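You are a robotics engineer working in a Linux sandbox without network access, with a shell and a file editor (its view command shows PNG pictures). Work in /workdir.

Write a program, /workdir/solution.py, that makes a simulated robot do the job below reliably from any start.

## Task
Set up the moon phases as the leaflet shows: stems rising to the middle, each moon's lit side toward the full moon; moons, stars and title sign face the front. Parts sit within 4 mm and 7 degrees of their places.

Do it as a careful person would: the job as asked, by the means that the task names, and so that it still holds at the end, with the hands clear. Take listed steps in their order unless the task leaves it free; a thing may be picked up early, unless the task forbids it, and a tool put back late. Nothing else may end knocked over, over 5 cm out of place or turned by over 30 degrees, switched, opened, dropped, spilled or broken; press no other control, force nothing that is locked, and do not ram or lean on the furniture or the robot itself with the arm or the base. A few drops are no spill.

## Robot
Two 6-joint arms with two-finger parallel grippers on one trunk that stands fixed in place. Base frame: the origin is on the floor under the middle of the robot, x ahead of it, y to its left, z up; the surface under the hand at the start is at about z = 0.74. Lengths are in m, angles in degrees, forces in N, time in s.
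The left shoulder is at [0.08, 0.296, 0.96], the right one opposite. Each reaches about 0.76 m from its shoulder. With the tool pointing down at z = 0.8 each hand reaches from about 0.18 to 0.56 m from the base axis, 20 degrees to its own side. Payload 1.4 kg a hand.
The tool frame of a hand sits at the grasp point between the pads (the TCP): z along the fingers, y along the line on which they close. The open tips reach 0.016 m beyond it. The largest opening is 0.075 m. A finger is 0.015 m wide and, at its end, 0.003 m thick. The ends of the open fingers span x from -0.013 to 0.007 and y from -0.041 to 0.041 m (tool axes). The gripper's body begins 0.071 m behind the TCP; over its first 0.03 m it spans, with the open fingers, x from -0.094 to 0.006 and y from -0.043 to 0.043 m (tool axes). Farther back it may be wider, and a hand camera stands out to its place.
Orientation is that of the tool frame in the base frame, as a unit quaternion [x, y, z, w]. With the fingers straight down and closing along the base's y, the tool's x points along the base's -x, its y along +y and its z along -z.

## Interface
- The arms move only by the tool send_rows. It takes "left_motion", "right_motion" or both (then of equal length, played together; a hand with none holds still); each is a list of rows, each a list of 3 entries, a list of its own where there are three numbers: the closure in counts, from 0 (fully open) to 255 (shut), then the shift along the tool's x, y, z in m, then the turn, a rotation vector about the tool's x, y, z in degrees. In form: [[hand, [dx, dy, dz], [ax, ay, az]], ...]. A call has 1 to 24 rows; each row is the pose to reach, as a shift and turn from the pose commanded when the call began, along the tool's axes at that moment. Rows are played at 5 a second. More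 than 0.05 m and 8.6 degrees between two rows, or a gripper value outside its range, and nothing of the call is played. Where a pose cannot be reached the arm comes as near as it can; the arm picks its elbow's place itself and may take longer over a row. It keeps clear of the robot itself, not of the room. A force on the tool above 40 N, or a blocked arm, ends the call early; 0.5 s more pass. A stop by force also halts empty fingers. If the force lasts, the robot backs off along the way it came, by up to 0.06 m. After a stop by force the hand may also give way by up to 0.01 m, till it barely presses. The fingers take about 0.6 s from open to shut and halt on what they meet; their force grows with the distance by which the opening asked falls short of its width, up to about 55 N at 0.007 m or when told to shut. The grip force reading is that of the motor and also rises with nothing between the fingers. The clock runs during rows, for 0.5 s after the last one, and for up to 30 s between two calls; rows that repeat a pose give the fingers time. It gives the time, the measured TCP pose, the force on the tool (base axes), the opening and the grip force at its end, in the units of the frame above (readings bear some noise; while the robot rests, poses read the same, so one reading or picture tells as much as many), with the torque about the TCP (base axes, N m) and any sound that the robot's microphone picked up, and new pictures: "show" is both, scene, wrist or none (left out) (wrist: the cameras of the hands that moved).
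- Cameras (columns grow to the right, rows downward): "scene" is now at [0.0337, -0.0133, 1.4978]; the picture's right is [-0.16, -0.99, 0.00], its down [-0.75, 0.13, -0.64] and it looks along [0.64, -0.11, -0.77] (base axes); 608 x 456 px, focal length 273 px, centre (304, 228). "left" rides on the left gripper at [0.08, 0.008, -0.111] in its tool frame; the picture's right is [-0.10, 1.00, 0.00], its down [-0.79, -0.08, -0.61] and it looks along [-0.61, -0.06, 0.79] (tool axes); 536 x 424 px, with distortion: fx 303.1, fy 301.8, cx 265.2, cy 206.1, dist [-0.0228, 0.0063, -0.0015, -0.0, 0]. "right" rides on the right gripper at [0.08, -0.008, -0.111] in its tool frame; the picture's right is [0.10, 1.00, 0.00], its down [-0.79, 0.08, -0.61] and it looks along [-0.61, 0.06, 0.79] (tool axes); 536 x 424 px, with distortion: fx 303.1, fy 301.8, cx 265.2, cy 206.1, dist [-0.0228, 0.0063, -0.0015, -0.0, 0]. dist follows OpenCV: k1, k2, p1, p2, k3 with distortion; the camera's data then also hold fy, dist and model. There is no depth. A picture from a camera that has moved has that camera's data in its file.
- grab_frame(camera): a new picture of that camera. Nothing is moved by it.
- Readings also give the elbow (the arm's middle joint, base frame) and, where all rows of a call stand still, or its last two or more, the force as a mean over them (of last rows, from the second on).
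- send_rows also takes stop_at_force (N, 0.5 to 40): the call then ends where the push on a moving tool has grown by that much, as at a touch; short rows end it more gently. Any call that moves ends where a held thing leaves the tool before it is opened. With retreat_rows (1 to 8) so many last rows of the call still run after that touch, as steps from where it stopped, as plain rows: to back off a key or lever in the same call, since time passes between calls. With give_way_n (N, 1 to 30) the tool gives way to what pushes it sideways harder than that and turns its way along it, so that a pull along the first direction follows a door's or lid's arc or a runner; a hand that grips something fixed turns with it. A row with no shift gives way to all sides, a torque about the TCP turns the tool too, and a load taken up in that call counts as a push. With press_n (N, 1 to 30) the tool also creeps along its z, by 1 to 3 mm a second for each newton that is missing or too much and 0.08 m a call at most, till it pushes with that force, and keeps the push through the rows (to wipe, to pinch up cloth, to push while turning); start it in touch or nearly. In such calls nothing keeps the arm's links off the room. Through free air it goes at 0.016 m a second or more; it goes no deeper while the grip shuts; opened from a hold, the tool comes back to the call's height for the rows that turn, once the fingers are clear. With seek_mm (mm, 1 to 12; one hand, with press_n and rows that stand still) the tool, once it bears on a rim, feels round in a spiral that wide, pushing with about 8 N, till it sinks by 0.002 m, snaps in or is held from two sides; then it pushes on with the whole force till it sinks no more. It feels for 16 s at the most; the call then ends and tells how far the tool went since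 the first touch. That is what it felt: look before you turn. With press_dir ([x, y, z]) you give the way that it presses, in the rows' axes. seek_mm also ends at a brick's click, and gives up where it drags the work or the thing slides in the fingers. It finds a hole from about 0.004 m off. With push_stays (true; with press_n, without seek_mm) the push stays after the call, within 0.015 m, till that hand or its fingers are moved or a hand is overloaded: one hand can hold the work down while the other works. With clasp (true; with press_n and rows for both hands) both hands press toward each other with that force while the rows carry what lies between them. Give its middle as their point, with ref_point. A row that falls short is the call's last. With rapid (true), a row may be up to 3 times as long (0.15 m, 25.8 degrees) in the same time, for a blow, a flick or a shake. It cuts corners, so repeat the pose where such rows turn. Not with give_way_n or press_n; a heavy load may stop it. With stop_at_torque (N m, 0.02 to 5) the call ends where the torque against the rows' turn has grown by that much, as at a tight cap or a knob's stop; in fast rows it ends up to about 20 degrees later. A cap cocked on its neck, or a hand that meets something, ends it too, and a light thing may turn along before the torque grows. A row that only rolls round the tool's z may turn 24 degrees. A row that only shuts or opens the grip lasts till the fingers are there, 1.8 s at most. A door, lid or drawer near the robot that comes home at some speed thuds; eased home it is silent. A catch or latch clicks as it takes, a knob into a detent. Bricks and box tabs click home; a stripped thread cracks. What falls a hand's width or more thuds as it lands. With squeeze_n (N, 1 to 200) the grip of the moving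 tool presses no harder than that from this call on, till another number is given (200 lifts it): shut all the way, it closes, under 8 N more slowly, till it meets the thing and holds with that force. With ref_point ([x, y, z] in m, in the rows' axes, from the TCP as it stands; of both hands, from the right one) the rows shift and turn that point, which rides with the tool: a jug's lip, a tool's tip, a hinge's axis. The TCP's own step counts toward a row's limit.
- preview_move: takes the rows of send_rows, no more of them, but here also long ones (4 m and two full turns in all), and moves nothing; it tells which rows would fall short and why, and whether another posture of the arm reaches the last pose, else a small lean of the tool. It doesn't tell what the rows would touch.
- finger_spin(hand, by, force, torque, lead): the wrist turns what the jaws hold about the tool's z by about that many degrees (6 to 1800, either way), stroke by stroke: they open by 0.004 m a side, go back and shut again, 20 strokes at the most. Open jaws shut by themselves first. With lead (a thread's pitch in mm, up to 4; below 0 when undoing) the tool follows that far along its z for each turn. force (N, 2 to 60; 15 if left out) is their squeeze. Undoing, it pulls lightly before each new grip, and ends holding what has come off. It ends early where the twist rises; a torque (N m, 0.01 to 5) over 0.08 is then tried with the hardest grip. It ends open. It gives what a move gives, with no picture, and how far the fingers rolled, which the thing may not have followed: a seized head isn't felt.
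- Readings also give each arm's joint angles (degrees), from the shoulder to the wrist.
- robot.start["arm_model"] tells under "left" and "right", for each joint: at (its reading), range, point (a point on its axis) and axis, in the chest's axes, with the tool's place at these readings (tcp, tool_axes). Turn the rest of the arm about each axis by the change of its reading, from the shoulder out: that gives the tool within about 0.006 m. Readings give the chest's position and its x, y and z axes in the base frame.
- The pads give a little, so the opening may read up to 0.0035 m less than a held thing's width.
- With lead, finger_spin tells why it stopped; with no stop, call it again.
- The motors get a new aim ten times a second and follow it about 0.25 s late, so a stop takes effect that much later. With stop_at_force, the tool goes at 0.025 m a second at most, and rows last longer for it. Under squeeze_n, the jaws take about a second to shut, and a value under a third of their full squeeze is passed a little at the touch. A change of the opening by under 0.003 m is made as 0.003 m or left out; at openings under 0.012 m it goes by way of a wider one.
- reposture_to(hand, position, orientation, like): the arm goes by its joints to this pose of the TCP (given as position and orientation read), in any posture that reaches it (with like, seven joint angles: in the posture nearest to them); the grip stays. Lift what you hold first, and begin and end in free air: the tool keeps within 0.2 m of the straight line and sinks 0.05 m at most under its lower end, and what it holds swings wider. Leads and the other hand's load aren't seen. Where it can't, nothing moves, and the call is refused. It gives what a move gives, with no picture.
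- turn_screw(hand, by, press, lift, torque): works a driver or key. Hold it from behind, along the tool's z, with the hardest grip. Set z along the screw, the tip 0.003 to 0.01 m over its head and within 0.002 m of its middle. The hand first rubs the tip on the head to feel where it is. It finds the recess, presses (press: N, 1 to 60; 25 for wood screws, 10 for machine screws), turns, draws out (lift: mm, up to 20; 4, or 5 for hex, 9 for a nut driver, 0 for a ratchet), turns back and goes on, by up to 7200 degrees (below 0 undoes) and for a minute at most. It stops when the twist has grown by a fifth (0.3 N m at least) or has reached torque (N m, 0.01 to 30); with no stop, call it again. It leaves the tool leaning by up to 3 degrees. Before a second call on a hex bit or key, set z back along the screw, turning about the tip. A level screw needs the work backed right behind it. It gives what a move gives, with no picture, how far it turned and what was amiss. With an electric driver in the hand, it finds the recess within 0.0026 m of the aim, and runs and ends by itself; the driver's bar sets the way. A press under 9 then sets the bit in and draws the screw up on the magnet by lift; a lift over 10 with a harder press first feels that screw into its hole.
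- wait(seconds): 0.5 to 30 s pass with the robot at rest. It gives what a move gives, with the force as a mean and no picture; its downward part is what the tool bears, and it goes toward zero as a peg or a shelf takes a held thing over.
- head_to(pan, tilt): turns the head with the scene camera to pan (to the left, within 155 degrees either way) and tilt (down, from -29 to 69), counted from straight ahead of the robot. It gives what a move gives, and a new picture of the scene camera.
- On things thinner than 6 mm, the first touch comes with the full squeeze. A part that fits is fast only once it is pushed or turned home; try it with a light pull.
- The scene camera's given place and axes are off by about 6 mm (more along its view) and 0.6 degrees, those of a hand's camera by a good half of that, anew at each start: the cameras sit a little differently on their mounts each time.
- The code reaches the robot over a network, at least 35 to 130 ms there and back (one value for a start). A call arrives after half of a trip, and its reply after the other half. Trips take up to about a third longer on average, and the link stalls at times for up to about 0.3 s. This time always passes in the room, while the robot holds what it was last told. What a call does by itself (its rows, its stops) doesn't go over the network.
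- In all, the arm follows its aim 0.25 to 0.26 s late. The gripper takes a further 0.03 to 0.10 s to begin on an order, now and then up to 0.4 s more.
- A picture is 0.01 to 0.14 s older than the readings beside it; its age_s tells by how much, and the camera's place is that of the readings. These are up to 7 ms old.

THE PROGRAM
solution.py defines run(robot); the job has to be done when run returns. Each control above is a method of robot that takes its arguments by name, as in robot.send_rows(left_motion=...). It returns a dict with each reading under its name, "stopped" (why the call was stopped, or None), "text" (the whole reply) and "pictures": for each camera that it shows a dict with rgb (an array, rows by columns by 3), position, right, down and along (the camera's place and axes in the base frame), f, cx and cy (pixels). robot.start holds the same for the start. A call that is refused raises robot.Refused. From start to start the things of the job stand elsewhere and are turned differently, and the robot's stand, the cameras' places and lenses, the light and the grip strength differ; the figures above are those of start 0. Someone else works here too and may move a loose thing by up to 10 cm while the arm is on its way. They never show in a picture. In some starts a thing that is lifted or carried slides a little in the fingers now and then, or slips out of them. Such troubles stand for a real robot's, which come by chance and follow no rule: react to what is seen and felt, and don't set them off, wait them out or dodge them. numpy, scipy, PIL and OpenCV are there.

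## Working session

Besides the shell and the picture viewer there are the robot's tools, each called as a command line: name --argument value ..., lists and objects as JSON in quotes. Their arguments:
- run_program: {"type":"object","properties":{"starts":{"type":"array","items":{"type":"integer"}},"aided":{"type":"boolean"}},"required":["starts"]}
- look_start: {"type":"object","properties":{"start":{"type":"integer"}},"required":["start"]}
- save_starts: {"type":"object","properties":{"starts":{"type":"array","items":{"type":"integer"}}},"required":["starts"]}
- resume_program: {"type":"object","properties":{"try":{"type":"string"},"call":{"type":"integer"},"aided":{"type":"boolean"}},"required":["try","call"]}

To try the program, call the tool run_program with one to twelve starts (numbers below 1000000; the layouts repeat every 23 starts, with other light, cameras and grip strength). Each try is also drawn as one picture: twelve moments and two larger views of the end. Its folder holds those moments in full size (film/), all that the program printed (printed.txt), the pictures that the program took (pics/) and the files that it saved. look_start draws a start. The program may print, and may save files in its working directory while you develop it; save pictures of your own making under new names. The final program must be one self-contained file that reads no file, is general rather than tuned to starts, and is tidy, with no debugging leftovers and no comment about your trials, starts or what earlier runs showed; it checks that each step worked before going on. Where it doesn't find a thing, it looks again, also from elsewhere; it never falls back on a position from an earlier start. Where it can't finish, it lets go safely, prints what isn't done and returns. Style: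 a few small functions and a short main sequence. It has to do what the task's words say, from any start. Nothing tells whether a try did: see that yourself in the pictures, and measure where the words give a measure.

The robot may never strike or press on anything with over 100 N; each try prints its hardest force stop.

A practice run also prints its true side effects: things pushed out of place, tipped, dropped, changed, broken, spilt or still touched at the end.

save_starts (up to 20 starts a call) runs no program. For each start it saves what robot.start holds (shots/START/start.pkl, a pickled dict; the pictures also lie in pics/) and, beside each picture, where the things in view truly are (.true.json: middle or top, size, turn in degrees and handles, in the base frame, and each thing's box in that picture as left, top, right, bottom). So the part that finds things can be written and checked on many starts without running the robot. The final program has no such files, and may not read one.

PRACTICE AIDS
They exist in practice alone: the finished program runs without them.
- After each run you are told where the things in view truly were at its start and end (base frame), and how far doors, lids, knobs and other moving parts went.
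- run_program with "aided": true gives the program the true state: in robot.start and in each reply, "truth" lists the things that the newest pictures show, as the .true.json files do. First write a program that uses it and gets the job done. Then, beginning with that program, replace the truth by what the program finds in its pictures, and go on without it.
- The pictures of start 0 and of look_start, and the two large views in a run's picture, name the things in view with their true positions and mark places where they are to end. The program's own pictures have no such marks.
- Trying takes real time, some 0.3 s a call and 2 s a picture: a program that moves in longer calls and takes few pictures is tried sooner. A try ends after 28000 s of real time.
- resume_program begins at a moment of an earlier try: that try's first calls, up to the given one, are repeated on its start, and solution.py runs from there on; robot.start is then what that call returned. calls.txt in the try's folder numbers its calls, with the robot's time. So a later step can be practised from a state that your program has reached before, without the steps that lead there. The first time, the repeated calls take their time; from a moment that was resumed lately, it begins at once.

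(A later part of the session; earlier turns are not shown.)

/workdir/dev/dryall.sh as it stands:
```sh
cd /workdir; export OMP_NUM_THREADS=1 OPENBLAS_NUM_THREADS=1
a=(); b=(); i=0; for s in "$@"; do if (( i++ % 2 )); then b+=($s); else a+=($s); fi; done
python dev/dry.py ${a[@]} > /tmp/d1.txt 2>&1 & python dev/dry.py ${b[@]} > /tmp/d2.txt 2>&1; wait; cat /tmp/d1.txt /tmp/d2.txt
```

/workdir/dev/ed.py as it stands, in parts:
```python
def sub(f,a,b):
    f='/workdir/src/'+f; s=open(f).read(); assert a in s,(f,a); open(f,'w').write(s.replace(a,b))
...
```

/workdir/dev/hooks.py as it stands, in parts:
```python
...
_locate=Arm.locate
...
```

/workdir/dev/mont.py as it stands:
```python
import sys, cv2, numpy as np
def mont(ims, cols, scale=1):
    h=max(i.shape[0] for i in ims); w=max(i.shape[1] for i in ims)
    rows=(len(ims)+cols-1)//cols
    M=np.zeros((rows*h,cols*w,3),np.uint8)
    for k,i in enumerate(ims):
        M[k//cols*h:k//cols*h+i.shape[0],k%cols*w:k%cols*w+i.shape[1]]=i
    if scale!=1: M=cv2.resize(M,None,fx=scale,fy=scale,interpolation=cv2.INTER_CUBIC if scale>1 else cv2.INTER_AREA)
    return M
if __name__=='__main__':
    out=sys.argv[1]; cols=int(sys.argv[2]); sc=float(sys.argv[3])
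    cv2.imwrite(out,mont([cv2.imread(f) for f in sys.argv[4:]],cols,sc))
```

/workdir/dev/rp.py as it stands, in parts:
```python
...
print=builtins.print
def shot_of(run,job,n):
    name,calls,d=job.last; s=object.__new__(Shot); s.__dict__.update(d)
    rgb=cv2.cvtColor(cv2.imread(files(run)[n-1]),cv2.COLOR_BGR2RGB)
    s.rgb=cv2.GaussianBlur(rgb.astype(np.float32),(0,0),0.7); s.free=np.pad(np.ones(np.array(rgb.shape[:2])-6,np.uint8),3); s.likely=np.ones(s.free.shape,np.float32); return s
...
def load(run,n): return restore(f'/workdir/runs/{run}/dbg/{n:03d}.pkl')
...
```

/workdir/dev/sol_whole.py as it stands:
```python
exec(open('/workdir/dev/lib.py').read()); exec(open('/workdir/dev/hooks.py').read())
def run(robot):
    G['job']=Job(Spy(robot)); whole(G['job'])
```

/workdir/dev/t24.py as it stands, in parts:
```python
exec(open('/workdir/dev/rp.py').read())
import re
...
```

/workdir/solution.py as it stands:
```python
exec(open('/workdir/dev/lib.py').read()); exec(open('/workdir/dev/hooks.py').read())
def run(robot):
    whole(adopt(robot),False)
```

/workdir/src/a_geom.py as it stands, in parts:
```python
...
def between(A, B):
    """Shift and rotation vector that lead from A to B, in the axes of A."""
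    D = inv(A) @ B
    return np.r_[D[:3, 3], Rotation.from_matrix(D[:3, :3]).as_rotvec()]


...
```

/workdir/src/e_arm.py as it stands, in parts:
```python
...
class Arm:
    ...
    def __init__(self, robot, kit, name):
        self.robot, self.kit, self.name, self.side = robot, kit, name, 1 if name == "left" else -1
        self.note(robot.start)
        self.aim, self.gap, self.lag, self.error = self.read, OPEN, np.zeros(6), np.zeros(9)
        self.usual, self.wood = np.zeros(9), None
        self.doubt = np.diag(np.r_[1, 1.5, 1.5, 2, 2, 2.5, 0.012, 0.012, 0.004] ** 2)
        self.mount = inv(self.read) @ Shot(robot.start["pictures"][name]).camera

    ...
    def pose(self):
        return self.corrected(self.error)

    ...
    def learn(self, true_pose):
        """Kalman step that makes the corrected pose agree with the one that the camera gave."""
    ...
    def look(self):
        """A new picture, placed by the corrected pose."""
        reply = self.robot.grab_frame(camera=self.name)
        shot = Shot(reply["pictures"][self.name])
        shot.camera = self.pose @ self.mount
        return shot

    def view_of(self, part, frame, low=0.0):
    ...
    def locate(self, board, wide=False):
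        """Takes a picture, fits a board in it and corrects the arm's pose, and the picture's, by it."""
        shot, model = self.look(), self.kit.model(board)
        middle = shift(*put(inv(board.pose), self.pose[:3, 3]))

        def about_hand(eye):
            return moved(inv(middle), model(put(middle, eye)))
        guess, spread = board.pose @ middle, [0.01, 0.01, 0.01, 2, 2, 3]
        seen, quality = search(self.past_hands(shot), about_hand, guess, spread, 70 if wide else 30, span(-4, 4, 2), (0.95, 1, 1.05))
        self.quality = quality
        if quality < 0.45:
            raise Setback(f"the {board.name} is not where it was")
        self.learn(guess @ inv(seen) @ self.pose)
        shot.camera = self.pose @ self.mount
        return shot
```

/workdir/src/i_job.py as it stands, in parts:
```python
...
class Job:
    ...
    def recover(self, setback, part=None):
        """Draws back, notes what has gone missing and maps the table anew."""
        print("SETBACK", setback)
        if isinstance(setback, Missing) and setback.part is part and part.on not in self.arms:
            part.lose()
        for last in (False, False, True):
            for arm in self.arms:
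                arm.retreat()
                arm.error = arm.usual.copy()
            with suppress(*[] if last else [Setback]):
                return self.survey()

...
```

```bash
cd /workdir && cat dev/hooks.py dev/lib.py; cat src/a_geom.py | head -120
```

```text
import os,time,copy
os.makedirs('dbg',exist_ok=True)
G=dict(n=0,im=None,shot=None,job=None)
def _log(self,tag,v):
    v=np.array(v); print(f'  [{G["n"]}]',self.name[0],tag,np.round(np.r_[v[:3]*1000,np.degrees(v[3:])],1))
Arm.log=_log
def _gs(self): return {k:v for k,v in self.__dict__.items() if k!='robot' and (k!='first_sight' or G.get('full'))}
Thing.__getstate__=lambda s:{k:v for k,v in s.__dict__.items() if 'grips' not in k}
Arm.__getstate__=_gs; Job.__getstate__=_gs
def dump(name):
    import types
    mod=types.ModuleType('moonlib'); sys.modules['moonlib']=mod
    for c in (Arm,Job,Kit,Board,Thing,Stem,Star,Moon,Sign,Shot): c.__module__='moonlib'; setattr(mod,c.__name__,c)
    G['full']=name and not name[0].isdigit()
    if name: pickle.dump(G['job'],open(f'dbg/{name}.pkl','wb'))
_picture=Arm.look
def picture(self):
    s=_picture(self); G['n']+=1; G['job'].last=(self.name,G['calls'],{k:v for k,v in s.__dict__.items() if k not in('rgb','free','likely')}); dump(f'{G["n"]:03d}')
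    while len(G['ims'])>2: _write(G['ims'].pop(0))
    G['ims'].append(dict(n=G['n'],rgb=s.rgb,im=canvas(s,2)[:640].copy(),txt=[f'{G["n"]}{self.name[0]} call {G["calls"]}'],last=None)); return s
Arm.look=picture
COL=[(0,255,0),(0,0,255),(255,0,255),(255,255,0),(0,255,255)]
def _write(e):
    _commit(e); im=cv2.rotate(e['im'],cv2.ROTATE_180)
    for k,t in enumerate(e['txt']): cv2.putText(im,t,(3+(k>0)*170+70*k,22),0,0.7,COL[(k-1)%5],2)
    cv2.imwrite(f'dbg/{e["n"]:03d}.jpg',im,[1,88])
def _commit(e):
    if e['last']:
        key,s,T,E,q=e['last']; draw(e['im'],s,T,E,2,COL[(len(e['txt'])-1)%5]); e['txt'].append('%.2f'%q); e['last']=None
def flush():
    while G['ims']: _write(G['ims'].pop(0))
G['ims']=[]
_fit=fit
def fit(views,model,T,spread,*a,**k):
    r=_fit(views,model,T,spread,*a,**k)
    for s in views:
        for e in G['ims']:
            if e['rgb'] is s.rgb:
                if e['last'] and e['last'][0] is not model: _commit(e)
                if e['last'] is None or r[1]>e['last'][4]:
                    E=model(s.eye(r[0])); ok=sample(s.free,s.pixels(r[0],E[:,:3])[:,None])[:,0]>0
                    e['last']=(model,copy.copy(s),r[0],E[ok],r[1])
    return r
_locate=Arm.locate
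def locate(self,board,*a,**k):
    p=self.pose
    try: return _locate(self,board,*a,**k)
    finally:
        d=between(p,self.pose); print(f'  [{G["n"]}]',self.name[0],board.name,'q %.2f'%self.quality,np.round(np.r_[(self.pose-p)[:3,3]*1000,np.degrees(d[3:])],1))
Arm.locate=locate
class Spy:
    def __init__(s,r): s.r=r; s.start=r.start; s.Refused=r.Refused; G['calls']=0; G['truth']={}
    def __getattr__(s,n):
        def f(**k):
            o=getattr(s.r,n)(**k); G['calls']+=1; G['o']=o
            if n=='grab_frame' and o.get('truth'): G['truth'][k['camera']+'0']=G['truth'].get(k['camera'],[]); G['truth'][k['camera']]=o['truth']
            if n=='send_rows':
                t=[l for l in o['text'].split('\n') if not l.startswith(('clock','left_','right_','chest','head pan')) and 'joints allow' not in l and not l.startswith('stops so far')]
                if t: print('TEXT',G['calls'],' | '.join(t)[:400])
            return o
        return f
def restore(path,robot=None):
    dump(None); job=pickle.load(open(path,'rb')); old=job.kit; kit=job.kit=Kit()
    job.robot=robot
    A,B=old.boards+old.parts,kit.boards+kit.parts
    for a,b in zip(A,B): b.local=a.local; b.on=B[A.index(a.on)] if a.on in A else a.on; b.passing=getattr(a,'passing',False); b.last_seen=getattr(a,'last_seen',None); b.seats=[(B[A.index(x)],l) for x,l in getattr(a,'seats',[])]
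    kit.leaflet.__dict__.update(old.leaflet.__dict__)
    for a in job.arms: a.robot=robot; a.kit=kit; a.__dict__.setdefault('usual',a.error.copy())
    job.arms[0].other,job.arms[1].other=job.arms[::-1]
    G['job']=job; return job
import builtins
SUM=[]; LOG=open('dbg/log.txt','w')
def print(*a,**k):
    builtins.print(*a,**k,file=LOG,flush=True)
    t=' '.join(map(str,a))
    if t.startswith(('SETBACK','LOST','CHECK')): SUM.append(f'[{G["n"]}/{G["calls"]}] '+t[:110])
def check(job):
    seen=[]
    for a in job.arms: seen+=job.robot.grab_frame(camera=a.name).get('truth',[])
    if not seen: return
    a=job.arms[1]; job.arms[0].park(); spot=put(job.kit.stand.pose,[0.1,-0.02,0.02])
    look_from(a,spot,yaw_of(job.kit.stand.pose)+90,0,0.19); seen+=job.robot.grab_frame(camera=a.name).get('truth',[])
    st=[t for t in seen if t['name']=='slate stand'][0]; S=upright(*st['centre'][:2],TABLE,st['yaw']); out=[]
    for p in job.kit.parts:
        mid={Stem:lambda:p.length/2,Moon:lambda:0.0295,Star:lambda:0.028,Sign:lambda:0.014}[type(p)]()
        key={Stem:'stem',Moon:p.name,Star:'star',Sign:'sign'}[type(p)]; want=put(S@p.place,[0,0,mid])
        c=[t for t in seen if key in t['name'] and 'rack' not in t['name']]
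        if not c: out.append(p.name+' unseen'); continue
        t=min(c,key=lambda t:norm(t['centre']-want)); d=norm(t['centre']-want)*1000
        y=wrap(t['yaw']-st['yaw'],360 if p is job.kit.sign else 180) if p.period else 0
        if d>2.5 or abs(y)>3 or t['tilt']>2: out.append(f'{p.name} {d:.1f}mm yaw {y:.0f} tilt {t["tilt"]}')
    print('CHECK',out or 'all fine')
def finish():
    flush(); dump('end'); builtins.print('\n'.join(SUM[-12:]))
_set_part=Job.set_part
def set_part(self,p):
    dump(f'c{G["calls"]}')
    if G.get('only') is not None and self.kit.parts.index(p) not in G['only']: raise StopIteration
    print('PART',G['calls'],self.kit.parts.index(p),p.name); return _set_part(self,p)
Job.set_part=set_part
def whole(job,fresh=True):
    try:
        if fresh: job.prepare()
        for aside in (0,25,-25):
            job.build(); job.persist(job.inspect,aside)
            if not job.undone(): break
        check(job)
        job.withdraw()
        if job.undone(): print('LOST undone',job.undone())
    except Setback as e: print('LOST',e)
    except StopIteration: pass
    finally: finish()
G['drop']={}
_play=Arm.play
def play(self,aims,gap=None):
    p=self.held; i=p and self.kit.parts.index(p)
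    if p and i in G['drop'] and sys._getframe(2).f_code.co_name=='insert' and sys._getframe(1).f_code.co_name=='travel':
        k=max(1,int(G['drop'].pop(i)*len(aims))); _play(self,aims[:k]); p.lose(); _play(self,[self.aim]*5,self.opening+0.006)
        raise Setback(f'dev drop of {p.name} from {(p.last_seen[:3,3]*1000).round()}')
    return _play(self,aims,gap)
Arm.play=play
_find_near=find_near
def find_near(arm,part,*a):
    n=G['n']; _find_near(arm,part,*a); key={Stem:'stem',Moon:part.name,Star:'star',Sign:'sign'}[type(part)]
    for t in G['truth'].get(arm.name,[]):
        if key in t['name'] and 'rack' not in t['name'] and t['tilt']>8: print('      TRUE',t['name'],np.array(t['centre'])*1000,t['tilt'])
def _why(self,way,width,cloud,load):
    legs=[(i+k,a+(b-a)*k) for i,(a,b) in enumerate(zip(way,way[1:])) for k in span(0,1,0.1)]
    c,t,T=min(((clearance(tool_pose(self.side,q),width,cloud,load),t,tool_pose(self.side,q)) for t,q in legs),key=lambda x:x[0])
    names={'fix':np.vstack(FIXTURES),'hand':put(self.other.pose,np.vstack(finger_corners(self.other.opening)+[BODY_POINTS]))}
    names.update({p.name:put(p.pose,p.points) for p in self.kit.boards+self.kit.parts+[self.kit.leaflet] if p.known and p is not self.held})
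    return 'clear %.3f at %.1f arms %.3f'%(c,t,min(arm_gap((self.side,tool_pose(self.side,q)),(self.other.side,self.other.pose)) for t,q in legs))+' '+min(names,key=lambda n:clearance(T,width,names[n],load))+' in '+sys._getframe(2).f_code.co_name
Arm.why=_why

def true_error(kit,p):
    seen=sum([v for k,v in G['truth'].items() if k[-1]!='0' or p.on is kit.stand],[]) if G.get('truth') else []
    st=[t for t in seen if t['name']=='slate stand']
    key={Stem:'stem',Moon:p.name,Star:'star',Sign:'sign'}[type(p)]
    c=[t for t in seen if key in t['name'] and 'rack' not in t['name']]
    if not st or not c: return ''
    S=upright(*st[0]['centre'][:2],TABLE,st[0]['yaw'])
    mid={Stem:lambda:p.length/2,Moon:lambda:0.0295,Star:lambda:0.028,Sign:lambda:0.014}[type(p)]()
    mine=put(inv(kit.stand.pose)@p.pose,[0,0,mid]); t=min(c,key=lambda t:norm(put(inv(S),t['centre'])-mine))
    return f"TRUE {p.name} {((put(inv(S),t['centre'])-mine)*1000).round(1)} tilt {t['tilt']} vs {lean_of(p.pose):.1f}"
_measure_held=measure_held
def measure_held(arm,*a,**k):
    r=_measure_held(arm,*a,**k); t=true_error(arm.kit,arm.held)
    if t: print('     ',t)
    return r

def adopt(robot):
    r=Spy(robot); o=r.wait(seconds=0.5); o['pictures']={n:r.grab_frame(camera=n)['pictures'][n] for n in ('left','right')}; r.start=o
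    job=G['job']=Job(r)
    for p in job.kit.parts: p.on,p.local=job.kit.stand,p.place; p.seats=[(job.kit.stand,p.place)]
    job.survey(); job.calibrate(); job.first_sight=job.survey(); dump(f'c{G["calls"]}'); return job
import glob,sys,pickle
sys.path.insert(0,'/workdir/dev')
for f in sorted(glob.glob('/workdir/src/*.py')): exec(compile(open(f).read(),f,'exec'))
from mont import mont
np.set_printoptions(suppress=True,precision=2,linewidth=160)
def canvas(s,z=1,g=0.7):
    im=cv2.cvtColor((255*(s.rgb/255.)**g).astype(np.uint8),cv2.COLOR_RGB2BGR); im[s.free==0]=im[s.free==0]*0.7
    return cv2.resize(im,None,fx=z,fy=z,interpolation=cv2.INTER_CUBIC)
def draw(im,s,T,E,z=1,col=(0,255,0)):
    for u in s.pixels(T,E[:,:3]):
        if abs(u).max()<2000: cv2.circle(im,tuple(((u+0.5)*z*16-8).astype(int)),9,col,-1,cv2.LINE_AA,4)
    return im
"""Sets up the moon-phase display: stems, moons, stars and title sign, in the order of the leaflet.

The head camera gives a map of the table. The hand cameras give exact poses by fitting edge models of the
things to their pictures. Every grip and every insertion is looked at, corrected and checked.
Poses are 4x4 matrices; a part's origin is its foot, z runs up, x along its width and -y to its front.
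"""
import itertools
from contextlib import suppress

import cv2
import numpy as np
from numpy.linalg import inv, norm
from scipy.optimize import linear_sum_assignment
from scipy.sparse import coo_matrix
from scipy.sparse.csgraph import dijkstra
from scipy.spatial import ConvexHull
from scipy.spatial.distance import cdist
from scipy.spatial.transform import Rotation

TABLE = 0.74
OPEN = 0.075
SPARE = 0.008


class Setback(Exception):
    """A step did not work out; the caller may look again and retry."""


class Blocked(Setback):
    """There is no room for a step as things stand; it may be tried again after others."""


class Missing(Setback):
    """A part is not where it was believed to be."""

    def __init__(self, part):
        super().__init__(f"the {part.name} is not where it was")
        self.part = part


# ---------------------------------------------------------------- poses

def shift(x=0.0, y=0.0, z=0.0):
    T = np.eye(4)
    T[:3, 3] = x, y, z
    return T


def turn(axis, degrees):
    i, j = {"x": (1, 2), "y": (2, 0), "z": (0, 1)}[axis]
    c, s = np.cos(np.radians(degrees)), np.sin(np.radians(degrees))
    T = np.eye(4)
    T[i, i], T[i, j], T[j, i], T[j, j] = c, -s, s, c
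    return T


def pose(rotation, position):
    T = shift(*position)
    T[:3, :3] = rotation.as_matrix()
    return T


def upright(x, y, z, yaw):
    return shift(x, y, z) @ turn("z", yaw)


def hand(yaw, tilt):
    """Fingers down, then tilted forward, away from the camera, toward the heading yaw."""
    return turn("z", yaw) @ turn("y", 180 - tilt)


def put(T, points):
    return np.asarray(points) @ T[:3, :3].T + T[:3, 3]


def nudge(step):
    T = shift(*step[:3])
    T[:3, :3] = cv2.Rodrigues(np.array(step[3:], float))[0]
    return T


def between(A, B):
    """Shift and rotation vector that lead from A to B, in the axes of A."""
    D = inv(A) @ B
    return np.r_[D[:3, 3], Rotation.from_matrix(D[:3, :3]).as_rotvec()]


def yaw_of(T):
    return np.degrees(np.arctan2(T[1, 0], T[0, 0]))


def lean_of(T):
    return np.degrees(np.arccos(np.clip(T[2, 2], -1, 1)))


def wrap(degrees, period=360):
    return (degrees + period / 2) % period - period / 2


def lattice(*axes):
    return np.stack(np.meshgrid(*axes, indexing="ij"), -1).reshape(-1, len(axes))


def span(low, high, step):
    return np.linspace(low, high, int(np.ceil(abs(high - low) / step - 1e-6)) + 1)


# ---------------------------------------------------------------- arm and gripper

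JOINT_LOW = np.array([-145, -88, 14, -88, -88, -118])
JOINT_HIGH = np.array([145, 118, 165, 88, 88, 118])
WAY_LOW = np.array([-99, -35, 18, -84, -84, -114])
SIDLE = np.array([2, 0, 0, 0, 2, 2])


def link_poses(side, q):
    """Forward kinematics: upper arm, forearm, wrist and tool; side is 1 for the left arm and -1 for the right one."""
    upper = shift(0.06, 0.3 * side, 0.96) @ turn("z", q[0]) @ shift(0.02) @ turn("y", q[1])
    fore = upper @ shift(z=0.264) @ turn("y", q[2])
    wrist = fore @ shift(-0.06, 0, 0.245) @ turn("y", q[3])
```

```bash
cd /workdir && cat src/c_things.py; ls runs | tail -12
```

```text
# ---------------------------------------------------------------- the things of the kit

class Thing:
    """Something that stands on the table, rests on another thing or rides in a hand."""
    lean = 0

    def __init__(self, name):
        self.name, self.on, self.local, self.stem = name, None, None, None
        self.passing, self.last_seen, self.seats = False, None, []

    def lose(self):
        self.last_seen, self.on, self.local, self.passing = self.pose, None, None, False

    @property
    def pose(self):
        return self.local if self.on is None else self.on.pose @ self.local

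    @property
    def known(self):
        return self.local is not None and getattr(self.on, "known", True)


class Board(Thing):
    """The stand, a rack or the slotted block; marks are the edges of its holes and slots."""

    def __init__(self, name, size, marks=()):
        super().__init__(name)
        self.size, self.marks = size, list(marks)
        self.points = lattice(*[span(-s / 2, s / 2, 0.008) for s in size[:2]], size[2:])

    def edges(self, eye):
        return np.vstack([box(eye, self.size)] + self.marks)


def cylinder(radius, low, high):
    return np.vstack([hole(0, 0, z, radius)[:, :3] for z in (low, high)])


def grips(width, heights, yaws, tilts, offsets=(0,)):
    """Ways to hold a part 10 mm behind the fingertips: the tool's pose in the part's frame, and the width."""
    return [(shift(x, 0, z) @ hand(yaw, tilt) @ shift(z=-0.006), width)
            for x, z, yaw, tilt in itertools.product(offsets, heights, yaws, tilts)]


def passing_grips(width, heights, yaws, depth, frame=np.eye(4)):
    """Ways to take a lying part at one end with the very fingertips, only to pass it to the other hand."""
    tilts = [side * tilt for side in (1, -1) for tilt in range(60, 121, 10)]
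    return [(frame @ T @ shift(z=depth - 0.01), width) for T, _ in grips(width, heights, yaws, tilts)]


class Stem(Thing):
    period, depth, play = 0, 0.018, [0.0003, 0.0003, 0.0003, 2, 2, 0.01]

    def __init__(self, length):
        super().__init__(f"{length * 1000:.0f} mm stem")
        self.length, self.middle = length, length / 2
        self.points = lattice((-0.003, 0.003), (-0.003, 0.003), span(0, length, 0.005))
        self.solids = [cylinder(0.004, 0, length)]
        self.cores = [faces_of(cylinder(0.0032, 0.001, length - 0.001))]
        heights = [z for z in (length - 0.012, length - 0.028, length - 0.044) if z > 0.035]
        self.grips = grips(0.008, heights, [0], range(15, 61, 5))
        self.passing_grips = passing_grips(0.008, np.arange(0.009, length / 2 - 0.012, 0.016), range(0, 360, 10), 0.004)

    def edges(self, eye, low=0.0):
        if isinstance(self.on, Arm) and not self.passing:
            return rod(eye, 0.004, low, max(low + 0.004, inv(self.local)[2, 3] - 0.012), foot=low == 0, step=0.002)
        return rod(eye, 0.004, low, self.length, foot=low == 0, top=True)


class Star(Thing):
    period, depth, middle, play = 180, 0.018, 0.040, [0.0003, 0.0003, 0.0003, 2, 2, 5]

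    def __init__(self):
        super().__init__("star")
        angles, radii = np.radians(90 + 36 * np.arange(10)), np.tile([0.0158, 0.007], 5)
        self.outline = np.c_[radii * np.cos(angles), np.zeros(10), self.middle + radii * np.sin(angles)]
        self.solids = [np.vstack([self.outline + [0, y, 0] for y in (-0.004, 0.004)]),
                       cylinder(0.004, 0, 0.03)]
        self.cores = [faces_of(np.vstack([self.outline[np.array([1, 3, 5, 7, 9, tip])] * 0.9 + [0, y, self.middle / 10]
                                          for y in (-0.0035, 0.0035)])) for tip in range(0, 10, 2)]
        self.cores.append(faces_of(cylinder(0.0032, 0.001, 0.03)))
        self.points = np.vstack([self.solids[0], lattice((-0.003, 0.003), (-0.003, 0.003), span(0, 0.03, 0.005))])
        self.grips = (grips(0.008, [self.middle + 0.002, self.middle + 0.007], (0, 180), range(0, 56, 5))
                      + grips(0.030, [self.middle + 0.005], (90, -90), range(15, 56, 5)))
        self.passing_grips = passing_grips(0.008, [0.008], range(0, 360, 10), 0.004)

    def edges(self, eye, low=0.0):
        near = np.array([0, 0.004 * np.sign(eye[1]), 0])
        edges = [rod(eye, 0.004, low, 0.029, foot=low == 0)]
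        after = np.roll(self.outline, -1, 0)
        facing = (np.cross([0, 1, 0], after - self.outline) * (eye - after)).sum(1) > 0
        for i, (a, b) in enumerate(zip(self.outline, after)):
            edges.append(line(a + near, b + near, 0.002))
            if facing[i]:
                edges.append(line(a - near, b - near, 0.002))
            if facing[i] or facing[i - 1]:
                edges.append(line(a - near, a + near, 0.0015))
        edges = np.vstack(edges)
        on_pin = (abs(edges[:, 0]) < 0.004) & (abs(edges[:, 2] - 0.0325) < 0.003)
        return unhidden(edges[~on_pin], eye, [(np.eye(4), faces) for faces in self.cores])


class Moon(Thing):
    """terminator is where the lit part begins, in radii along x: -1 for the full moon."""
    depth, middle, radius, play = 0.0125, 0.037, 0.022, [0.0015, 0.0015, 0.0003, 1.5, 2, 5]

    def __init__(self, name, terminator):
        super().__init__(name)
        self.terminator, self.period = terminator, 180 if terminator == -1 else 360
        rim = self.rim(np.arange(0, 360, 15), 0)[:, :3]
        self.solids = [np.vstack([rim + [0, y, 0] for y in (-0.0045, 0.0045)]),
                       cylinder(0.007, 0, 0.016)]
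        self.cores = [faces_of(np.vstack([self.rim(np.arange(0, 360, 20), y, 0.0212)[:, :3] for y in (-0.0026, 0.0026)])),
                      faces_of(cylinder(0.0062, 0.0005, 0.016))]
        inner = lattice(span(-0.012, 0.012, 0.008), (-0.0045, 0.0045), self.middle + span(-0.012, 0.012, 0.008))
        self.points = np.vstack(self.solids + [inner])
        self.grips = (grips(0.009, [self.middle + 0.01, self.middle + 0.017], (0, 180), range(0, 56, 5))
                      + grips(0.044, [self.middle], (90, -90), range(15, 56, 5)))
        self.passing_grips = passing_grips(0.014, [0.006], range(0, 360, 10), 0.007)

    def rim(self, degrees, y, radius=radius):
        return arc(np.array([0, y, self.middle]), radius, degrees, v=(0, 0, 1))

    def edges(self, eye, low=0.0):
        near, angles = np.sign(eye[1]), np.arange(-68, 249, 8)
        outward = np.c_[np.cos(np.radians(angles)), np.zeros(len(angles)), np.sin(np.radians(angles))]
        facing = outward @ (eye - [0, 0, self.middle]) > self.radius
        lit = (outward[:, 0] > 0) | (self.terminator == -1)
        edges = [rod(eye, 0.007, 0, 0.012, foot=True, step=0.002), self.rim(angles[facing], -0.003 * near),
                 self.rim(angles[facing == lit], 0.003 * near), self.rim(angles[lit & ~facing], 0.0045 * near, 0.0215)]
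        if self.terminator > -1 and abs(eye[1]) > 0.15 * norm(eye):
            edges.append(self.rim(span(-60, 60, 10), 0.0045 * near, 0.0215) * [self.terminator, 1, 1, self.terminator, 1, 1])
        return unhidden(np.vstack(edges), eye, [(np.eye(4), faces) for faces in self.cores])


class Sign(Thing):
    """It goes in leaning to the front, so that the gripper's body clears the moons."""
    lean = 12
    period, depth, middle, size, play = 360, 0.008, 0.014, (0.1, 0.004, 0.028), [0.001, 0.0005, 0.0003, 3, 0.2, 0.5]

    def __init__(self):
        super().__init__("title sign")
        self.points = lattice(span(-0.05, 0.05, 0.005), (-0.002, 0.002), (0, 0.014, 0.028))
        self.solids = [lattice((-0.05, 0.05), (-0.002, 0.002), (0, 0.028))]
        self.cores = [faces_of(lattice((-0.049, 0.049), (-0.0015, 0.0015), (0.001, 0.027)))]
        self.grips = grips(0.004, [0.027], (0, 180), range(0, 31, 5), (-0.02, 0, 0.02))
        self.passing_grips = passing_grips(0.028, (-0.04, 0.04), (90, -90), 0.002, shift(z=0.014) @ turn("y", 90))

    def edges(self, eye, low=0.0):
        edges = box(eye, self.size, 0.003)
        return edges[edges[:, 2] >= low]


HOLE_Y, SLOT_Y, STAND_TOP = 0.010, -0.021, 0.026
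STEMS = [(0.116, 0, (0, 1)), (0.094, 0.05, (1, 0)), (0.094, -0.05, (1, 1)), (0.072, 0.1, (-1, 0)),
         (0.072, -0.1, (-1, 1)), (0.05, 0.15, (0, -1)), (0.05, -0.15, (-1, -1))]
STARS = [(-0.195, (0, 0)), (0.195, (1, -1))]
MOONS = [("full moon", -1), ("gibbous moon", -0.5), ("half moon", 0), ("crescent moon", 0.5)]
# The robot's own plate and shoulders, and the room's door beside the table.
FIXTURES = [lattice((0.11, 0.135, 0.16), span(-0.42, 0.42, 0.015), (0.8, 0.85, 0.9)),
            lattice((0.11, 0.14), span(-0.15, 0.15, 0.015), (0.93, 0.96)),
            *[hole(0.06, y, z, 0.07)[:, :3] for y in (-0.3, 0.3) for z in span(0.92, 1.1, 0.03)],
            lattice(span(0.0, 0.24, 0.03), [-0.53], span(0.75, 1.3, 0.03))]


class Kit:
    """All things and where they are believed to be. A part's place is its goal in the stand's frame."""

    def __init__(self):
        slot = [line((-0.0505, SLOT_Y + y, STAND_TOP), (0.0505, SLOT_Y + y, STAND_TOP), 0.005) for y in (-0.0023, 0.0023)]
        slot += [line((x, SLOT_Y - 0.001, STAND_TOP), (x, SLOT_Y + 0.001, STAND_TOP), 0.0004) for x in (-0.0505, 0.0505)]
        holes = [hole(x, HOLE_Y, STAND_TOP - 0.0015, 0.0043) for x in [s[1] for s in STEMS] + [s[0] for s in STARS]]
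        self.stand = Board("stand", (0.43, 0.064, STAND_TOP), slot + holes)
        self.stem_rack = Board("stem rack", (0.15, 0.185, 0.018), [
            hole(x, y - 0.0025, 0.0172, 0.0046) for x, y in lattice((-0.055, 0, 0.055), (-0.065, 0, 0.065))])
        self.moon_rack = Board("moon rack", (0.15, 0.22, 0.014))
        self.block = Board("slotted block", (0.12, 0.032, 0.014))
        self.leaflet = Thing("leaflet")
        self.boards = [self.stand, self.stem_rack, self.moon_rack, self.block]
        self.stems, self.stars, self.moons, self.sign = [], [], [], Sign()
        for length, x, cell in STEMS:
            self.stems.append(self.racked(Stem(length), x, cell))
            moon = Moon(*MOONS[round(abs(x) / 0.05)])
            moon.stem = self.stems[-1]
            moon.place = moon.stem.place @ upright(0, 0, length - Moon.depth, 180 * (x > 0))
            self.moons.append(moon)
        self.stars = [self.racked(Star(), x, cell) for x, cell in STARS]
        self.sign.on, self.sign.local = self.block, shift(z=0.006)
        self.sign.place = shift(0, SLOT_Y, STAND_TOP - Sign.depth)
        self.parts = self.stems + self.moons + self.stars + [self.sign]

    def racked(self, part, x, cell):
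        part.on, part.local = self.stem_rack, shift(0.055 * cell[0], 0.065 * cell[1] - 0.0025, 0.004)
        part.place = shift(x, HOLE_Y, STAND_TOP - part.depth)
        return part

    def model(self, board):
        """Edge model of a board with the parts that are on it."""
        parts = [p for p in self.parts if p.on is board]
        cores = [(p.local, faces) for p in parts for faces in p.cores]

        def edges(eye):
            found = [moved(p.local, p.edges(put(inv(p.local), eye), board.size[2] - p.local[2, 3] + 0.002)) for p in parts]
            return unhidden(np.vstack([board.edges(eye)] + found), eye, cores)
        return edges

    def cloud(self, *skip):
        """Points on all that a hand must keep clear of."""
        things = [t for t in self.boards + self.parts + [self.leaflet] if t not in skip and t.known]
        return np.vstack([put(t.pose, t.points) for t in things] + FIXTURES)
037_start11
038_start11
039_start11
040_start6
041_start9
042_start9
043_start9
044_start9
045_start9
046_start207
046_start212
047_start207
```

```bash
cd /workdir && cat dev/rp.py dev/ed.py; grep -n " q " runs/047_start207/dbg/log.txt | head -40; ls runs/040_start6 runs/040_start6/dbg | head -20
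```

```text
exec(open('/workdir/dev/lib.py').read()); exec(open('/workdir/dev/hooks.py').read())
print=builtins.print
def shot_of(run,job,n):
    name,calls,d=job.last; s=object.__new__(Shot); s.__dict__.update(d)
    rgb=cv2.cvtColor(cv2.imread(files(run)[n-1]),cv2.COLOR_BGR2RGB)
    s.rgb=cv2.GaussianBlur(rgb.astype(np.float32),(0,0),0.7); s.free=np.pad(np.ones(np.array(rgb.shape[:2])-6,np.uint8),3); s.likely=np.ones(s.free.shape,np.float32); return s
def files(run):
    num=lambda f:int(os.path.basename(f).split('_')[0])
    return sorted([f for f in glob.glob(f'/workdir/runs/{run}/pics/*t.png') if num(f)>0],key=num)
def load(run,n): return restore(f'/workdir/runs/{run}/dbg/{n:03d}.pkl')
def pair(run,n):
    """state and both located views for a both_views whose second picture is n"""
    j0=load(run,n-1); s0=shot_of(run,j0,n-1); j=load(run,n); s1=shot_of(run,j,n)
    obs=[a for a in j.arms if a.name==j.last[0]][0]; arm=obs.other
    s0.camera=arm.pose@arm.mount; obs.look=lambda: s1; obs.locate(j.kit.stand)
    return j,arm,[s0,s1]
def crop(s,T,E,z=6,r=45,cols=((0,0,255),)):
    c=s.pixels(T[0],E[0][:,:3]).mean(0).round().astype(int); im=canvas(s,z,0.7)
    for t,e,col in zip(T,E,cols): draw(im,s,t,e,z,col)
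    im=np.pad(im,((r*z,r*z),(r*z,r*z),(0,0))); c=np.clip(c,0,[535,423])
    return cv2.rotate(im[c[1]*z:(c[1]+2*r)*z,c[0]*z:(c[0]+2*r)*z],cv2.ROTATE_180)
def sub(f,a,b):
    f='/workdir/src/'+f; s=open(f).read(); assert a in s,(f,a); open(f,'w').write(s.replace(a,b))
def cut(f,a,b,new):
    f='/workdir/src/'+f; s=open(f).read(); i=s.index(a); j=s.index(b,i) if b else len(s); open(f,'w').write(s[:i]+new+s[j:])
1:  [2] l moon rack q 1.00 [-3.2 -3.9 -1.5  0.8  2.2 -0.9]
2:  [4] r stem rack q 0.75 [-0.5 -5.2  0.1 -1.4  0.5 -1. ]
3:  [5] l stand q 0.71 [ 7.1  2.3 -3.2 -1.3 -0.2  0.6]
4:  [6] l stand q 0.76 [-0.1 -0.7  1.1  0.2  0.1  0.3]
5:  [7] r stand q 0.72 [ 1.   1.7 -1.1  0.6 -0.2 -0.2]
6:  [8] r stand q 0.74 [ 0.4  0.3  0.3 -0.2  0.  -0.1]
36:  [9] r stand q 0.62 [ 1.7  0.2 -0.7 -0.2  0.2  0.4]
37:  [10] r stand q 0.55 [-0.5 -1.7  0.1  0.3 -0.1 -0.8]
39:  [11] r stand q 0.58 [ 1.3  0.   0.4 -0.1  0.   1.2]
41:  [12] r stand q 0.58 [-1.9  2.9 -1.6 -0.3 -0.1 -0.9]
43:  [13] r stand q 0.58 [-0.4 -0.1  1.   0.5  0.1 -0.2]
46:  [14] r stand q 0.62 [-0.1 -0.4 -0.2 -0.1 -0.1  0.2]
49:  [15] r stand q 0.67 [-3.9  9.  -0.7  0.4 -0.3 -0.3]
51:  [16] r stand q 0.69 [ 3.  -8.1  0.6 -0.3  0.2  0.1]
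53:  [17] l stand q 0.88 [ 0.2  1.4 -2.  -0.  -0.5 -0.1]
54:  [18] l stand q 0.85 [-0.9 -1.3  1.3  0.3  0.2  0. ]
55:  [19] r stand q 0.85 [ 1.  -2.1  1.5  0.3  0.2  0.4]
56:  [20] r stand q 0.80 [ 0.1  1.7  1.3  0.   0.1 -0.1]
runs/040_start6:
calls.txt
dbg
film
film.png
pics
printed.txt
solution.py

runs/040_start6/dbg:
001.jpg
001.pkl
002.jpg
002.pkl
003.jpg
003.pkl
004.jpg
004.pkl
005.jpg
005.pkl
```

```bash
cd /workdir && cat > /tmp/e.py <<'E'
exec(open('/workdir/dev/ed.py').read())
sub('e_arm.py',"        self.usual, self.wood = np.zeros(9), None\n","        self.usual, self.wood, self.last_fix = np.zeros(9), None, np.zeros(3)\n")
sub('e_arm.py',"""        guess, spread = board.pose @ middle, [0.01, 0.01, 0.01, 2, 2, 3]
""","""        way_since = norm(middle[:3, 3] - self.last_fix)
        guess, spread = board.pose @ middle, np.array([0.01, 0.01, 0.01, 2, 2, 3]) * min(0.25 + way_since / 0.15, 1)
""")
sub('e_arm.py',"""        shot.camera = self.pose @ self.mount
        return shot
""","""        shot.camera = self.pose @ self.mount
        return shot
""")
s=open('/workdir/src/e_arm.py').read()
a="""        self.learn(guess @ inv(seen) @ self.pose)
        shot.camera = self.pose @ self.mount
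"""
assert a in s
open('/workdir/src/e_arm.py','w').write(s.replace(a,"""        self.learn(guess @ inv(seen) @ self.pose)
        shot.camera, self.last_fix = self.pose @ self.mount, put(inv(board.pose), self.pose[:3, 3])
"""))
sub('i_job.py',"                arm.error = arm.usual.copy()\n","                arm.error, arm.last_fix = arm.usual.copy(), np.zeros(3)\n")
E
python /tmp/e.py; cat > dev/t25.py <<'E'
exec(open('/workdir/dev/rp.py').read())
run=sys.argv[1]
for n in map(int,sys.argv[2:]):
    out=[]
    for tight in (0,1):
        j=load(run,n); s=shot_of(run,j,n); arm=[a for a in j.arms if a.name==j.last[0]][0]
        arm.look=lambda: s; b=j.kit.stand
        arm.last_fix=put(inv(b.pose),arm.pose[:3,3])+0.005 if tight else np.zeros(3)
        p=arm.pose
        try: _locate(arm,b)
        except Setback as e: pass
        out.append(f"q {arm.quality:.2f} {np.round(np.r_[(arm.pose-p)[:3,3]*1000,np.degrees(between(p,arm.pose)[3:])],1)}")
    print(n,*out)
E
python dev/t25.py 047_start207 10 11 12 13 14 15 16
```

```text
10 q 0.21 [0. 0. 0. 0. 0. 0.] q 0.12 [0. 0. 0. 0. 0. 0.]
11 q 0.57 [ 0.5 -8.8 27.2 -1.1  0.9  0.5] q 0.47 [-2.5 -1.3  7.  -0.1 -1.6 -0.1]
12 q 0.59 [ -2.6 -14.4  21.3   2.4  -0.7  -3.2] q 0.41 [ 0.  0.  0. -0.  0.  0.]
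13 q 0.59 [-3.1 11.8  4.5 -0.2  0.5 -1.9] q 0.58 [-0.2  2.8  3.6 -0.4 -0.4 -1.5]
14 q 0.60 [-1.6  2.5 -1.   0.3  0.1 -0.6] q 0.59 [-1.4  2.3 -0.8  0.3  0.  -0.5]
15 q 0.39 [ 0.  0.  0.  0. -0.  0.] q 0.37 [ 0.  0.  0.  0. -0.  0.]
16 q 0.47 [ 4.4 -5.3 -3.6  3.6 -0.2 -2.9] q 0.45 [-0.6  1.1  1.4  1.1 -0.2  2.6]
```

```bash
cd /workdir && sed -i 's/s=shot_of(run,j,n);/s=shot_of(run,j,n+int(os.environ.get("OFF",0)));/' dev/t25.py && OFF=2 python dev/t25.py 047_start207 10 11 12 13 14 15 16
```

```text
10 q 0.55 [-0.5 -1.7  0.1  0.3 -0.1 -0.8] q 0.54 [ 0.4 -0.5 -0.5 -0.1 -0.1  0. ]
11 q 0.58 [ 1.3  0.   0.4 -0.1  0.   1.2] q 0.56 [ 1.2  0.   0.3 -0.   0.   1.1]
12 q 0.58 [-1.9  2.9 -1.6 -0.3 -0.1 -0.9] q 0.57 [-2.1  2.2 -1.7 -0.1 -0.2 -0.7]
13 q 0.58 [-0.4 -0.1  1.   0.5  0.1 -0.2] q 0.56 [-0.2  0.1  0.2  0.3 -0.  -0.1]
14 q 0.62 [-0.1 -0.4 -0.2 -0.1 -0.1  0.2] q 0.62 [-0.1 -0.3 -0.1 -0.1 -0.   0.2]
15 q 0.67 [-3.9  9.  -0.7  0.4 -0.3 -0.3] q 0.65 [-2.3  4.8  0.1  0.3 -0.2 -0.2]
16 q 0.69 [ 3.  -8.1  0.6 -0.3  0.2  0.1] q 0.69 [-0.2  0.7  0.  -0.2  0.6  0.2]
```

```bash
cd /workdir && cp dev/sol_whole.py solution.py && bash dev/dryall.sh 0 4 2>&1 | tail -5
```

```text
== 0 stand [0.42 0.01] -72 gain 10.6 grasps 22 rows 2445 t 44
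! watch title sign left angle 159 dist 0.35 blind 0.4 clear 0.034 ease 13
== 4 stand [0.43 0.07] -73 gain 7.1 grasps 21 rows 2361 t 48
! watch title sign left angle 141 dist 0.35 blind 0.7 clear 0.033 ease 29
```

run_program --starts '[18,19,21,26]' --aided true

```text
start 18: the program ran to its end; ended at 1437 s after 1094 calls; force stops 0; side effects: none; picture: runs/048_start18/film.png
truly, at the start (base frame, m): slate stand middle [0.487, 0.054, 0.753], turned -92.0 degrees; shortest stem middle [0.433, -0.297, 0.769], turned 82.0 degrees; crescent moon middle [0.511, 0.367, 0.783], turned -78.0 degrees; short stem middle [0.505, -0.252, 0.78], turned 82.0 degrees; half moon middle [0.618, 0.445, 0.783], turned 102.0 degrees; tall stem middle [0.554, -0.37, 0.791], turned 82.0 degrees; gibbous moon middle [0.438, 0.423, 0.783], turned -78.0 degrees; tallest stem middle [0.562, -0.316, 0.802], turned 82.0 degrees; full moon middle [0.566, 0.47, 0.783], turned -100.0 degrees; tall stem middle [0.49, -0.361, 0.791], turned 82.0 degrees; gibbous moon middle [0.572, 0.369, 0.783], turned 102.0 degrees; short stem middle [0.569, -0.261, 0.78], turned 82.0 degrees; half moon middle [0.444, 0.359, 0.783], turned 132.0 degrees; shortest stem middle [0.441, -0.243, 0.769], turned 82.0 degrees; crescent moon middle [0.495, 0.445, 0.783], turned -78.0 degrees; star pin middle [0.425, -0.352, 0.772], turned -98.0 degrees
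truly, at the end (base frame, m): slate stand middle [0.418, 0.037, 0.753], turned -72.0 degrees; shortest stem middle [0.473, -0.103, 0.773], turned 98.0 degrees; crescent moon middle [0.472, -0.101, 0.815], turned 106.0 degrees; half moon middle [0.457, -0.053, 0.837], turned 107.0 degrees; gibbous moon middle [0.412, 0.087, 0.858], turned -71.0 degrees; tallest stem middle [0.427, 0.04, 0.806], turned 127.0 degrees; full moon middle [0.427, 0.04, 0.88], turned -73.0 degrees; tall stem middle [0.442, -0.007, 0.795], turned 130.0 degrees; gibbous moon middle [0.442, -0.008, 0.858], turned 108.0 degrees; short stem middle [0.397, 0.135, 0.784], turned 141.0 degrees; half moon middle [0.397, 0.134, 0.837], turned -73.0 degrees; shortest stem middle [0.382, 0.183, 0.773], turned 139.0 degrees; crescent moon middle [0.382, 0.181, 0.815], turned -71.0 degrees; star pin middle [0.487, -0.146, 0.776], turned -72.0 degrees; star pin middle [0.368, 0.226, 0.776], turned -72.0 degrees; title sign middle [0.397, 0.03, 0.772], turned -72.0 degrees
[329/1092] CHECK ['half moon 2.5mm yaw -1 tilt 4', 'half moon 1.3mm yaw -1 tilt 3', 'crescent moon 2.4mm yaw -2 tilt 4',

start 19: the program ran to its end; ended at 1787 s after 1492 calls; force stops 0; side effects: none; picture: runs/048_start19/film.png
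truly, at the start (base frame, m): slate stand middle [0.425, -0.031, 0.753], turned 15.0 degrees; shortest stem middle [0.423, -0.393, 0.769], turned 88.0 degrees; crescent moon middle [0.41, 0.212, 0.783], turned -100.0 degrees; short stem middle [0.49, -0.34, 0.78], turned 88.0 degrees; half moon middle [0.543, 0.262, 0.783], turned 78.0 degrees; tall stem middle [0.551, -0.452, 0.791], turned 88.0 degrees; gibbous moon middle [0.362, 0.291, 0.783], turned -100.0 degrees; tallest stem middle [0.553, -0.398, 0.802], turned 88.0 degrees; full moon middle [0.481, 0.271, 0.783], turned -100.0 degrees; tall stem middle [0.486, -0.45, 0.791], turned 88.0 degrees; gibbous moon middle [0.467, 0.193, 0.783], turned 80.0 degrees; short stem middle [0.555, -0.343, 0.78], turned 88.0 degrees; half moon middle [0.349, 0.212, 0.783], turned 80.0 degrees; shortest stem middle [0.425, -0.338, 0.769], turned 88.0 degrees; crescent moon middle [0.423, 0.291, 0.783], turned -100.0 degrees; star pin middle [0.421, -0.448, 0.772], turned -92.0 degrees
truly, at the end (base frame, m): slate stand middle [0.348, -0.065, 0.753], turned -90.0 degrees; shortest stem middle [0.359, -0.215, 0.773], turned 106.0 degrees; crescent moon middle [0.359, -0.213, 0.815], turned 89.0 degrees; short stem middle [0.359, -0.165, 0.784], turned -170.0 degrees; half moon middle [0.358, -0.163, 0.837], turned 90.0 degrees; tall stem middle [0.358, -0.015, 0.795], turned 171.0 degrees; gibbous moon middle [0.358, -0.115, 0.858], turned 91.0 degrees; tallest stem middle [0.358, -0.065, 0.806], turned 142.0 degrees; full moon middle [0.358, -0.065, 0.88], turned -90.0 degrees; tall stem middle [0.358, -0.115, 0.795], turned 103.0 degrees; gibbous moon middle [0.358, -0.015, 0.858], turned -88.0 degrees; half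 moon middle [0.357, 0.033, 0.837], turned -89.0 degrees; crescent moon middle [0.357, 0.083, 0.815], turned -89.0 degrees; star pin middle [0.359, -0.26, 0.776], turned -89.0 degrees; star pin middle [0.357, 0.13, 0.776], turned 90.0 degrees; title sign middle [0.294, -0.117, 0.742], turned -86.0 degrees
[259/951] SETBACK the right arm finds no way
[299/1165] SETBACK the right arm finds no way
[309/1284] SETBACK the right arm finds no way
[318/1336] SETBACK right arm: the title sign has slipped out
[366/1456] SETBACK the title sign is nowhere to be seen
[370/1490] CHECK ['half moon 2.0mm yaw 0 tilt 4', 'half moon 2.2mm yaw 1 tilt 3', 'crescent moon 2.2mm yaw -1 tilt 3', 'c
[370/1492] LOST undone ['title sign']

start 21: the program ran to its end; ended at 125 s after 94 calls; force stops 0; side effects: none; picture: runs/048_start21/film.png
truly, at the start (base frame, m): slate stand middle [0.5, -0.028, 0.753], turned -90.0 degrees; shortest stem middle [0.393, -0.394, 0.769], turned 98.0 degrees; crescent moon middle [0.479, 0.263, 0.783], turned -84.0 degrees; short stem middle [0.449, -0.33, 0.78], turned 98.0 degrees; half moon middle [0.592, 0.331, 0.783], turned 96.0 degrees; tall stem middle [0.529, -0.43, 0.791], turned 98.0 degrees; gibbous moon middle [0.411, 0.326, 0.783], turned -84.0 degrees; tallest stem middle [0.521, -0.375, 0.802], turned 98.0 degrees; full moon middle [0.537, 0.33, 0.783], turned -121.0 degrees; tall stem middle [0.465, -0.439, 0.791], turned 98.0 degrees; gibbous moon middle [0.539, 0.26, 0.783], turned 96.0 degrees; short stem middle [0.513, -0.321, 0.78], turned 98.0 degrees; half moon middle [0.402, 0.26, 0.783], turned 23.0 degrees; shortest stem middle [0.385, -0.34, 0.769], turned 98.0 degrees; crescent moon middle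 [0.47, 0.342, 0.783], turned -84.0 degrees; star pin middle [0.4, -0.448, 0.772], turned -82.0 degrees
truly, at the end (base frame, m): slate stand middle [0.5, -0.028, 0.753], turned -90.0 degrees; crescent moon middle [0.479, 0.263, 0.783], turned -84.0 degrees; half moon middle [0.592, 0.331, 0.783], turned 96.0 degrees; tall stem middle [0.529, -0.43, 0.791], turned 98.0 degrees; gibbous moon middle [0.411, 0.326, 0.783], turned -84.0 degrees; full moon middle [0.537, 0.33, 0.783], turned -121.0 degrees; tall stem middle [0.465, -0.439, 0.791], turned 98.0 degrees; gibbous moon middle [0.539, 0.26, 0.783], turned 96.0 degrees; half moon middle [0.402, 0.26, 0.783], turned 23.0 degrees; crescent moon middle [0.47, 0.342, 0.783], turned -84.0 degrees; star pin middle [0.4, -0.448, 0.772], turned -82.0 degrees; title sign middle [0.347, -0.164, 0.76], turned -71.0 degrees; leaflet middle [0.719, -0.028, 0.873], turned -89.0 degrees; slotted block middle [0.347, -0.164, 0.747], turned -71.0 degrees; moon rack middle [0.504, 0.301, 0.752], turned -84.0 degrees; stem rack middle [0.459, -0.384, 0.749], turned -82.0 degrees
[12/42] SETBACK right arm: stopped in row 3 (right hand): the arm was blocked (hand on something outside); the command
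[15/62] SETBACK the stand is not where it was
[16/78] SETBACK the stand is not where it was
[17/94] LOST the stand is not where it was

start 26: the program ran to its end; ended at 1622 s after 1204 calls; force stops 0; side effects: none; picture: runs/048_start26/film.png
truly, at the start (base frame, m): slate stand middle [0.558, -0.003, 0.753], turned -78.0 degrees; shortest stem middle [0.542, -0.321, 0.769], turned 61.0 degrees; crescent moon middle [0.391, 0.325, 0.783], turned -113.0 degrees; short stem middle [0.626, -0.305, 0.78], turned 61.0 degrees; half moon middle [0.523, 0.328, 0.783], turned 67.0 degrees; tall stem middle [0.628, -0.433, 0.791], turned 61.0 degrees; gibbous moon middle [0.363, 0.413, 0.783], turned -113.0 degrees; tallest stem middle [0.656, -0.385, 0.802], turned 61.0 degrees; full moon middle [0.474, 0.365, 0.783], turned -113.0 degrees; tall stem middle [0.572, -0.401, 0.791], turned 61.0 degrees; gibbous moon middle [0.442, 0.292, 0.783], turned 67.0 degrees; short stem middle [0.683, -0.337, 0.78], turned 61.0 degrees; half moon middle [0.332, 0.339, 0.783], turned 67.0 degrees; shortest stem middle [0.569, -0.273, 0.769], turned 61.0 degrees; crescent moon middle [0.422, 0.398, 0.783], turned -113.0 degrees; star pin middle [0.515, -0.369, 0.772], turned -119.0 degrees
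truly, at the end (base frame, m): slate stand middle [0.31, 0.023, 0.753], turned -93.0 degrees; crescent moon middle [0.313, -0.126, 0.815], turned 87.0 degrees; half moon middle [0.315, -0.076, 0.837], turned 87.0 degrees; gibbous moon middle [0.322, 0.072, 0.858], turned -93.0 degrees; full moon middle [0.32, 0.022, 0.88], turned 87.0 degrees; gibbous moon middle [0.318, -0.028, 0.858], turned 87.0 degrees; half moon middle [0.325, 0.12, 0.837], turned -92.0 degrees; crescent moon middle [0.327, 0.17, 0.815], turned -92.0 degrees; star pin middle [0.311, -0.173, 0.776], turned -91.0 degrees; star pin middle [0.33, 0.217, 0.776], turned 87.0 degrees; title sign middle [0.288, 0.023, 0.772], turned -93.0 degrees; lounge door latch bolt middle [0.193, -0.624, 1.034], slid to -0.0 (shut 0.0, open 0.012); moon rack middle [0.43, 0.345, 0.752], turned -113.0 degrees; slotted block middle [0.405, -0.149, 0.747], turned -59.0 degrees
truly, parts that move: lounge door latch bolt slides from 0 (shut) to 12 (open) mm: -0 at the start, -0 to -0 on the way, -0 at the end
[363/1202] CHECK ['half moon 1.4mm yaw 0 tilt 3', 'half moon 2.3mm yaw 1 tilt 3', 'crescent moon 1.6mm yaw 0 tilt 4', 'cr
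```

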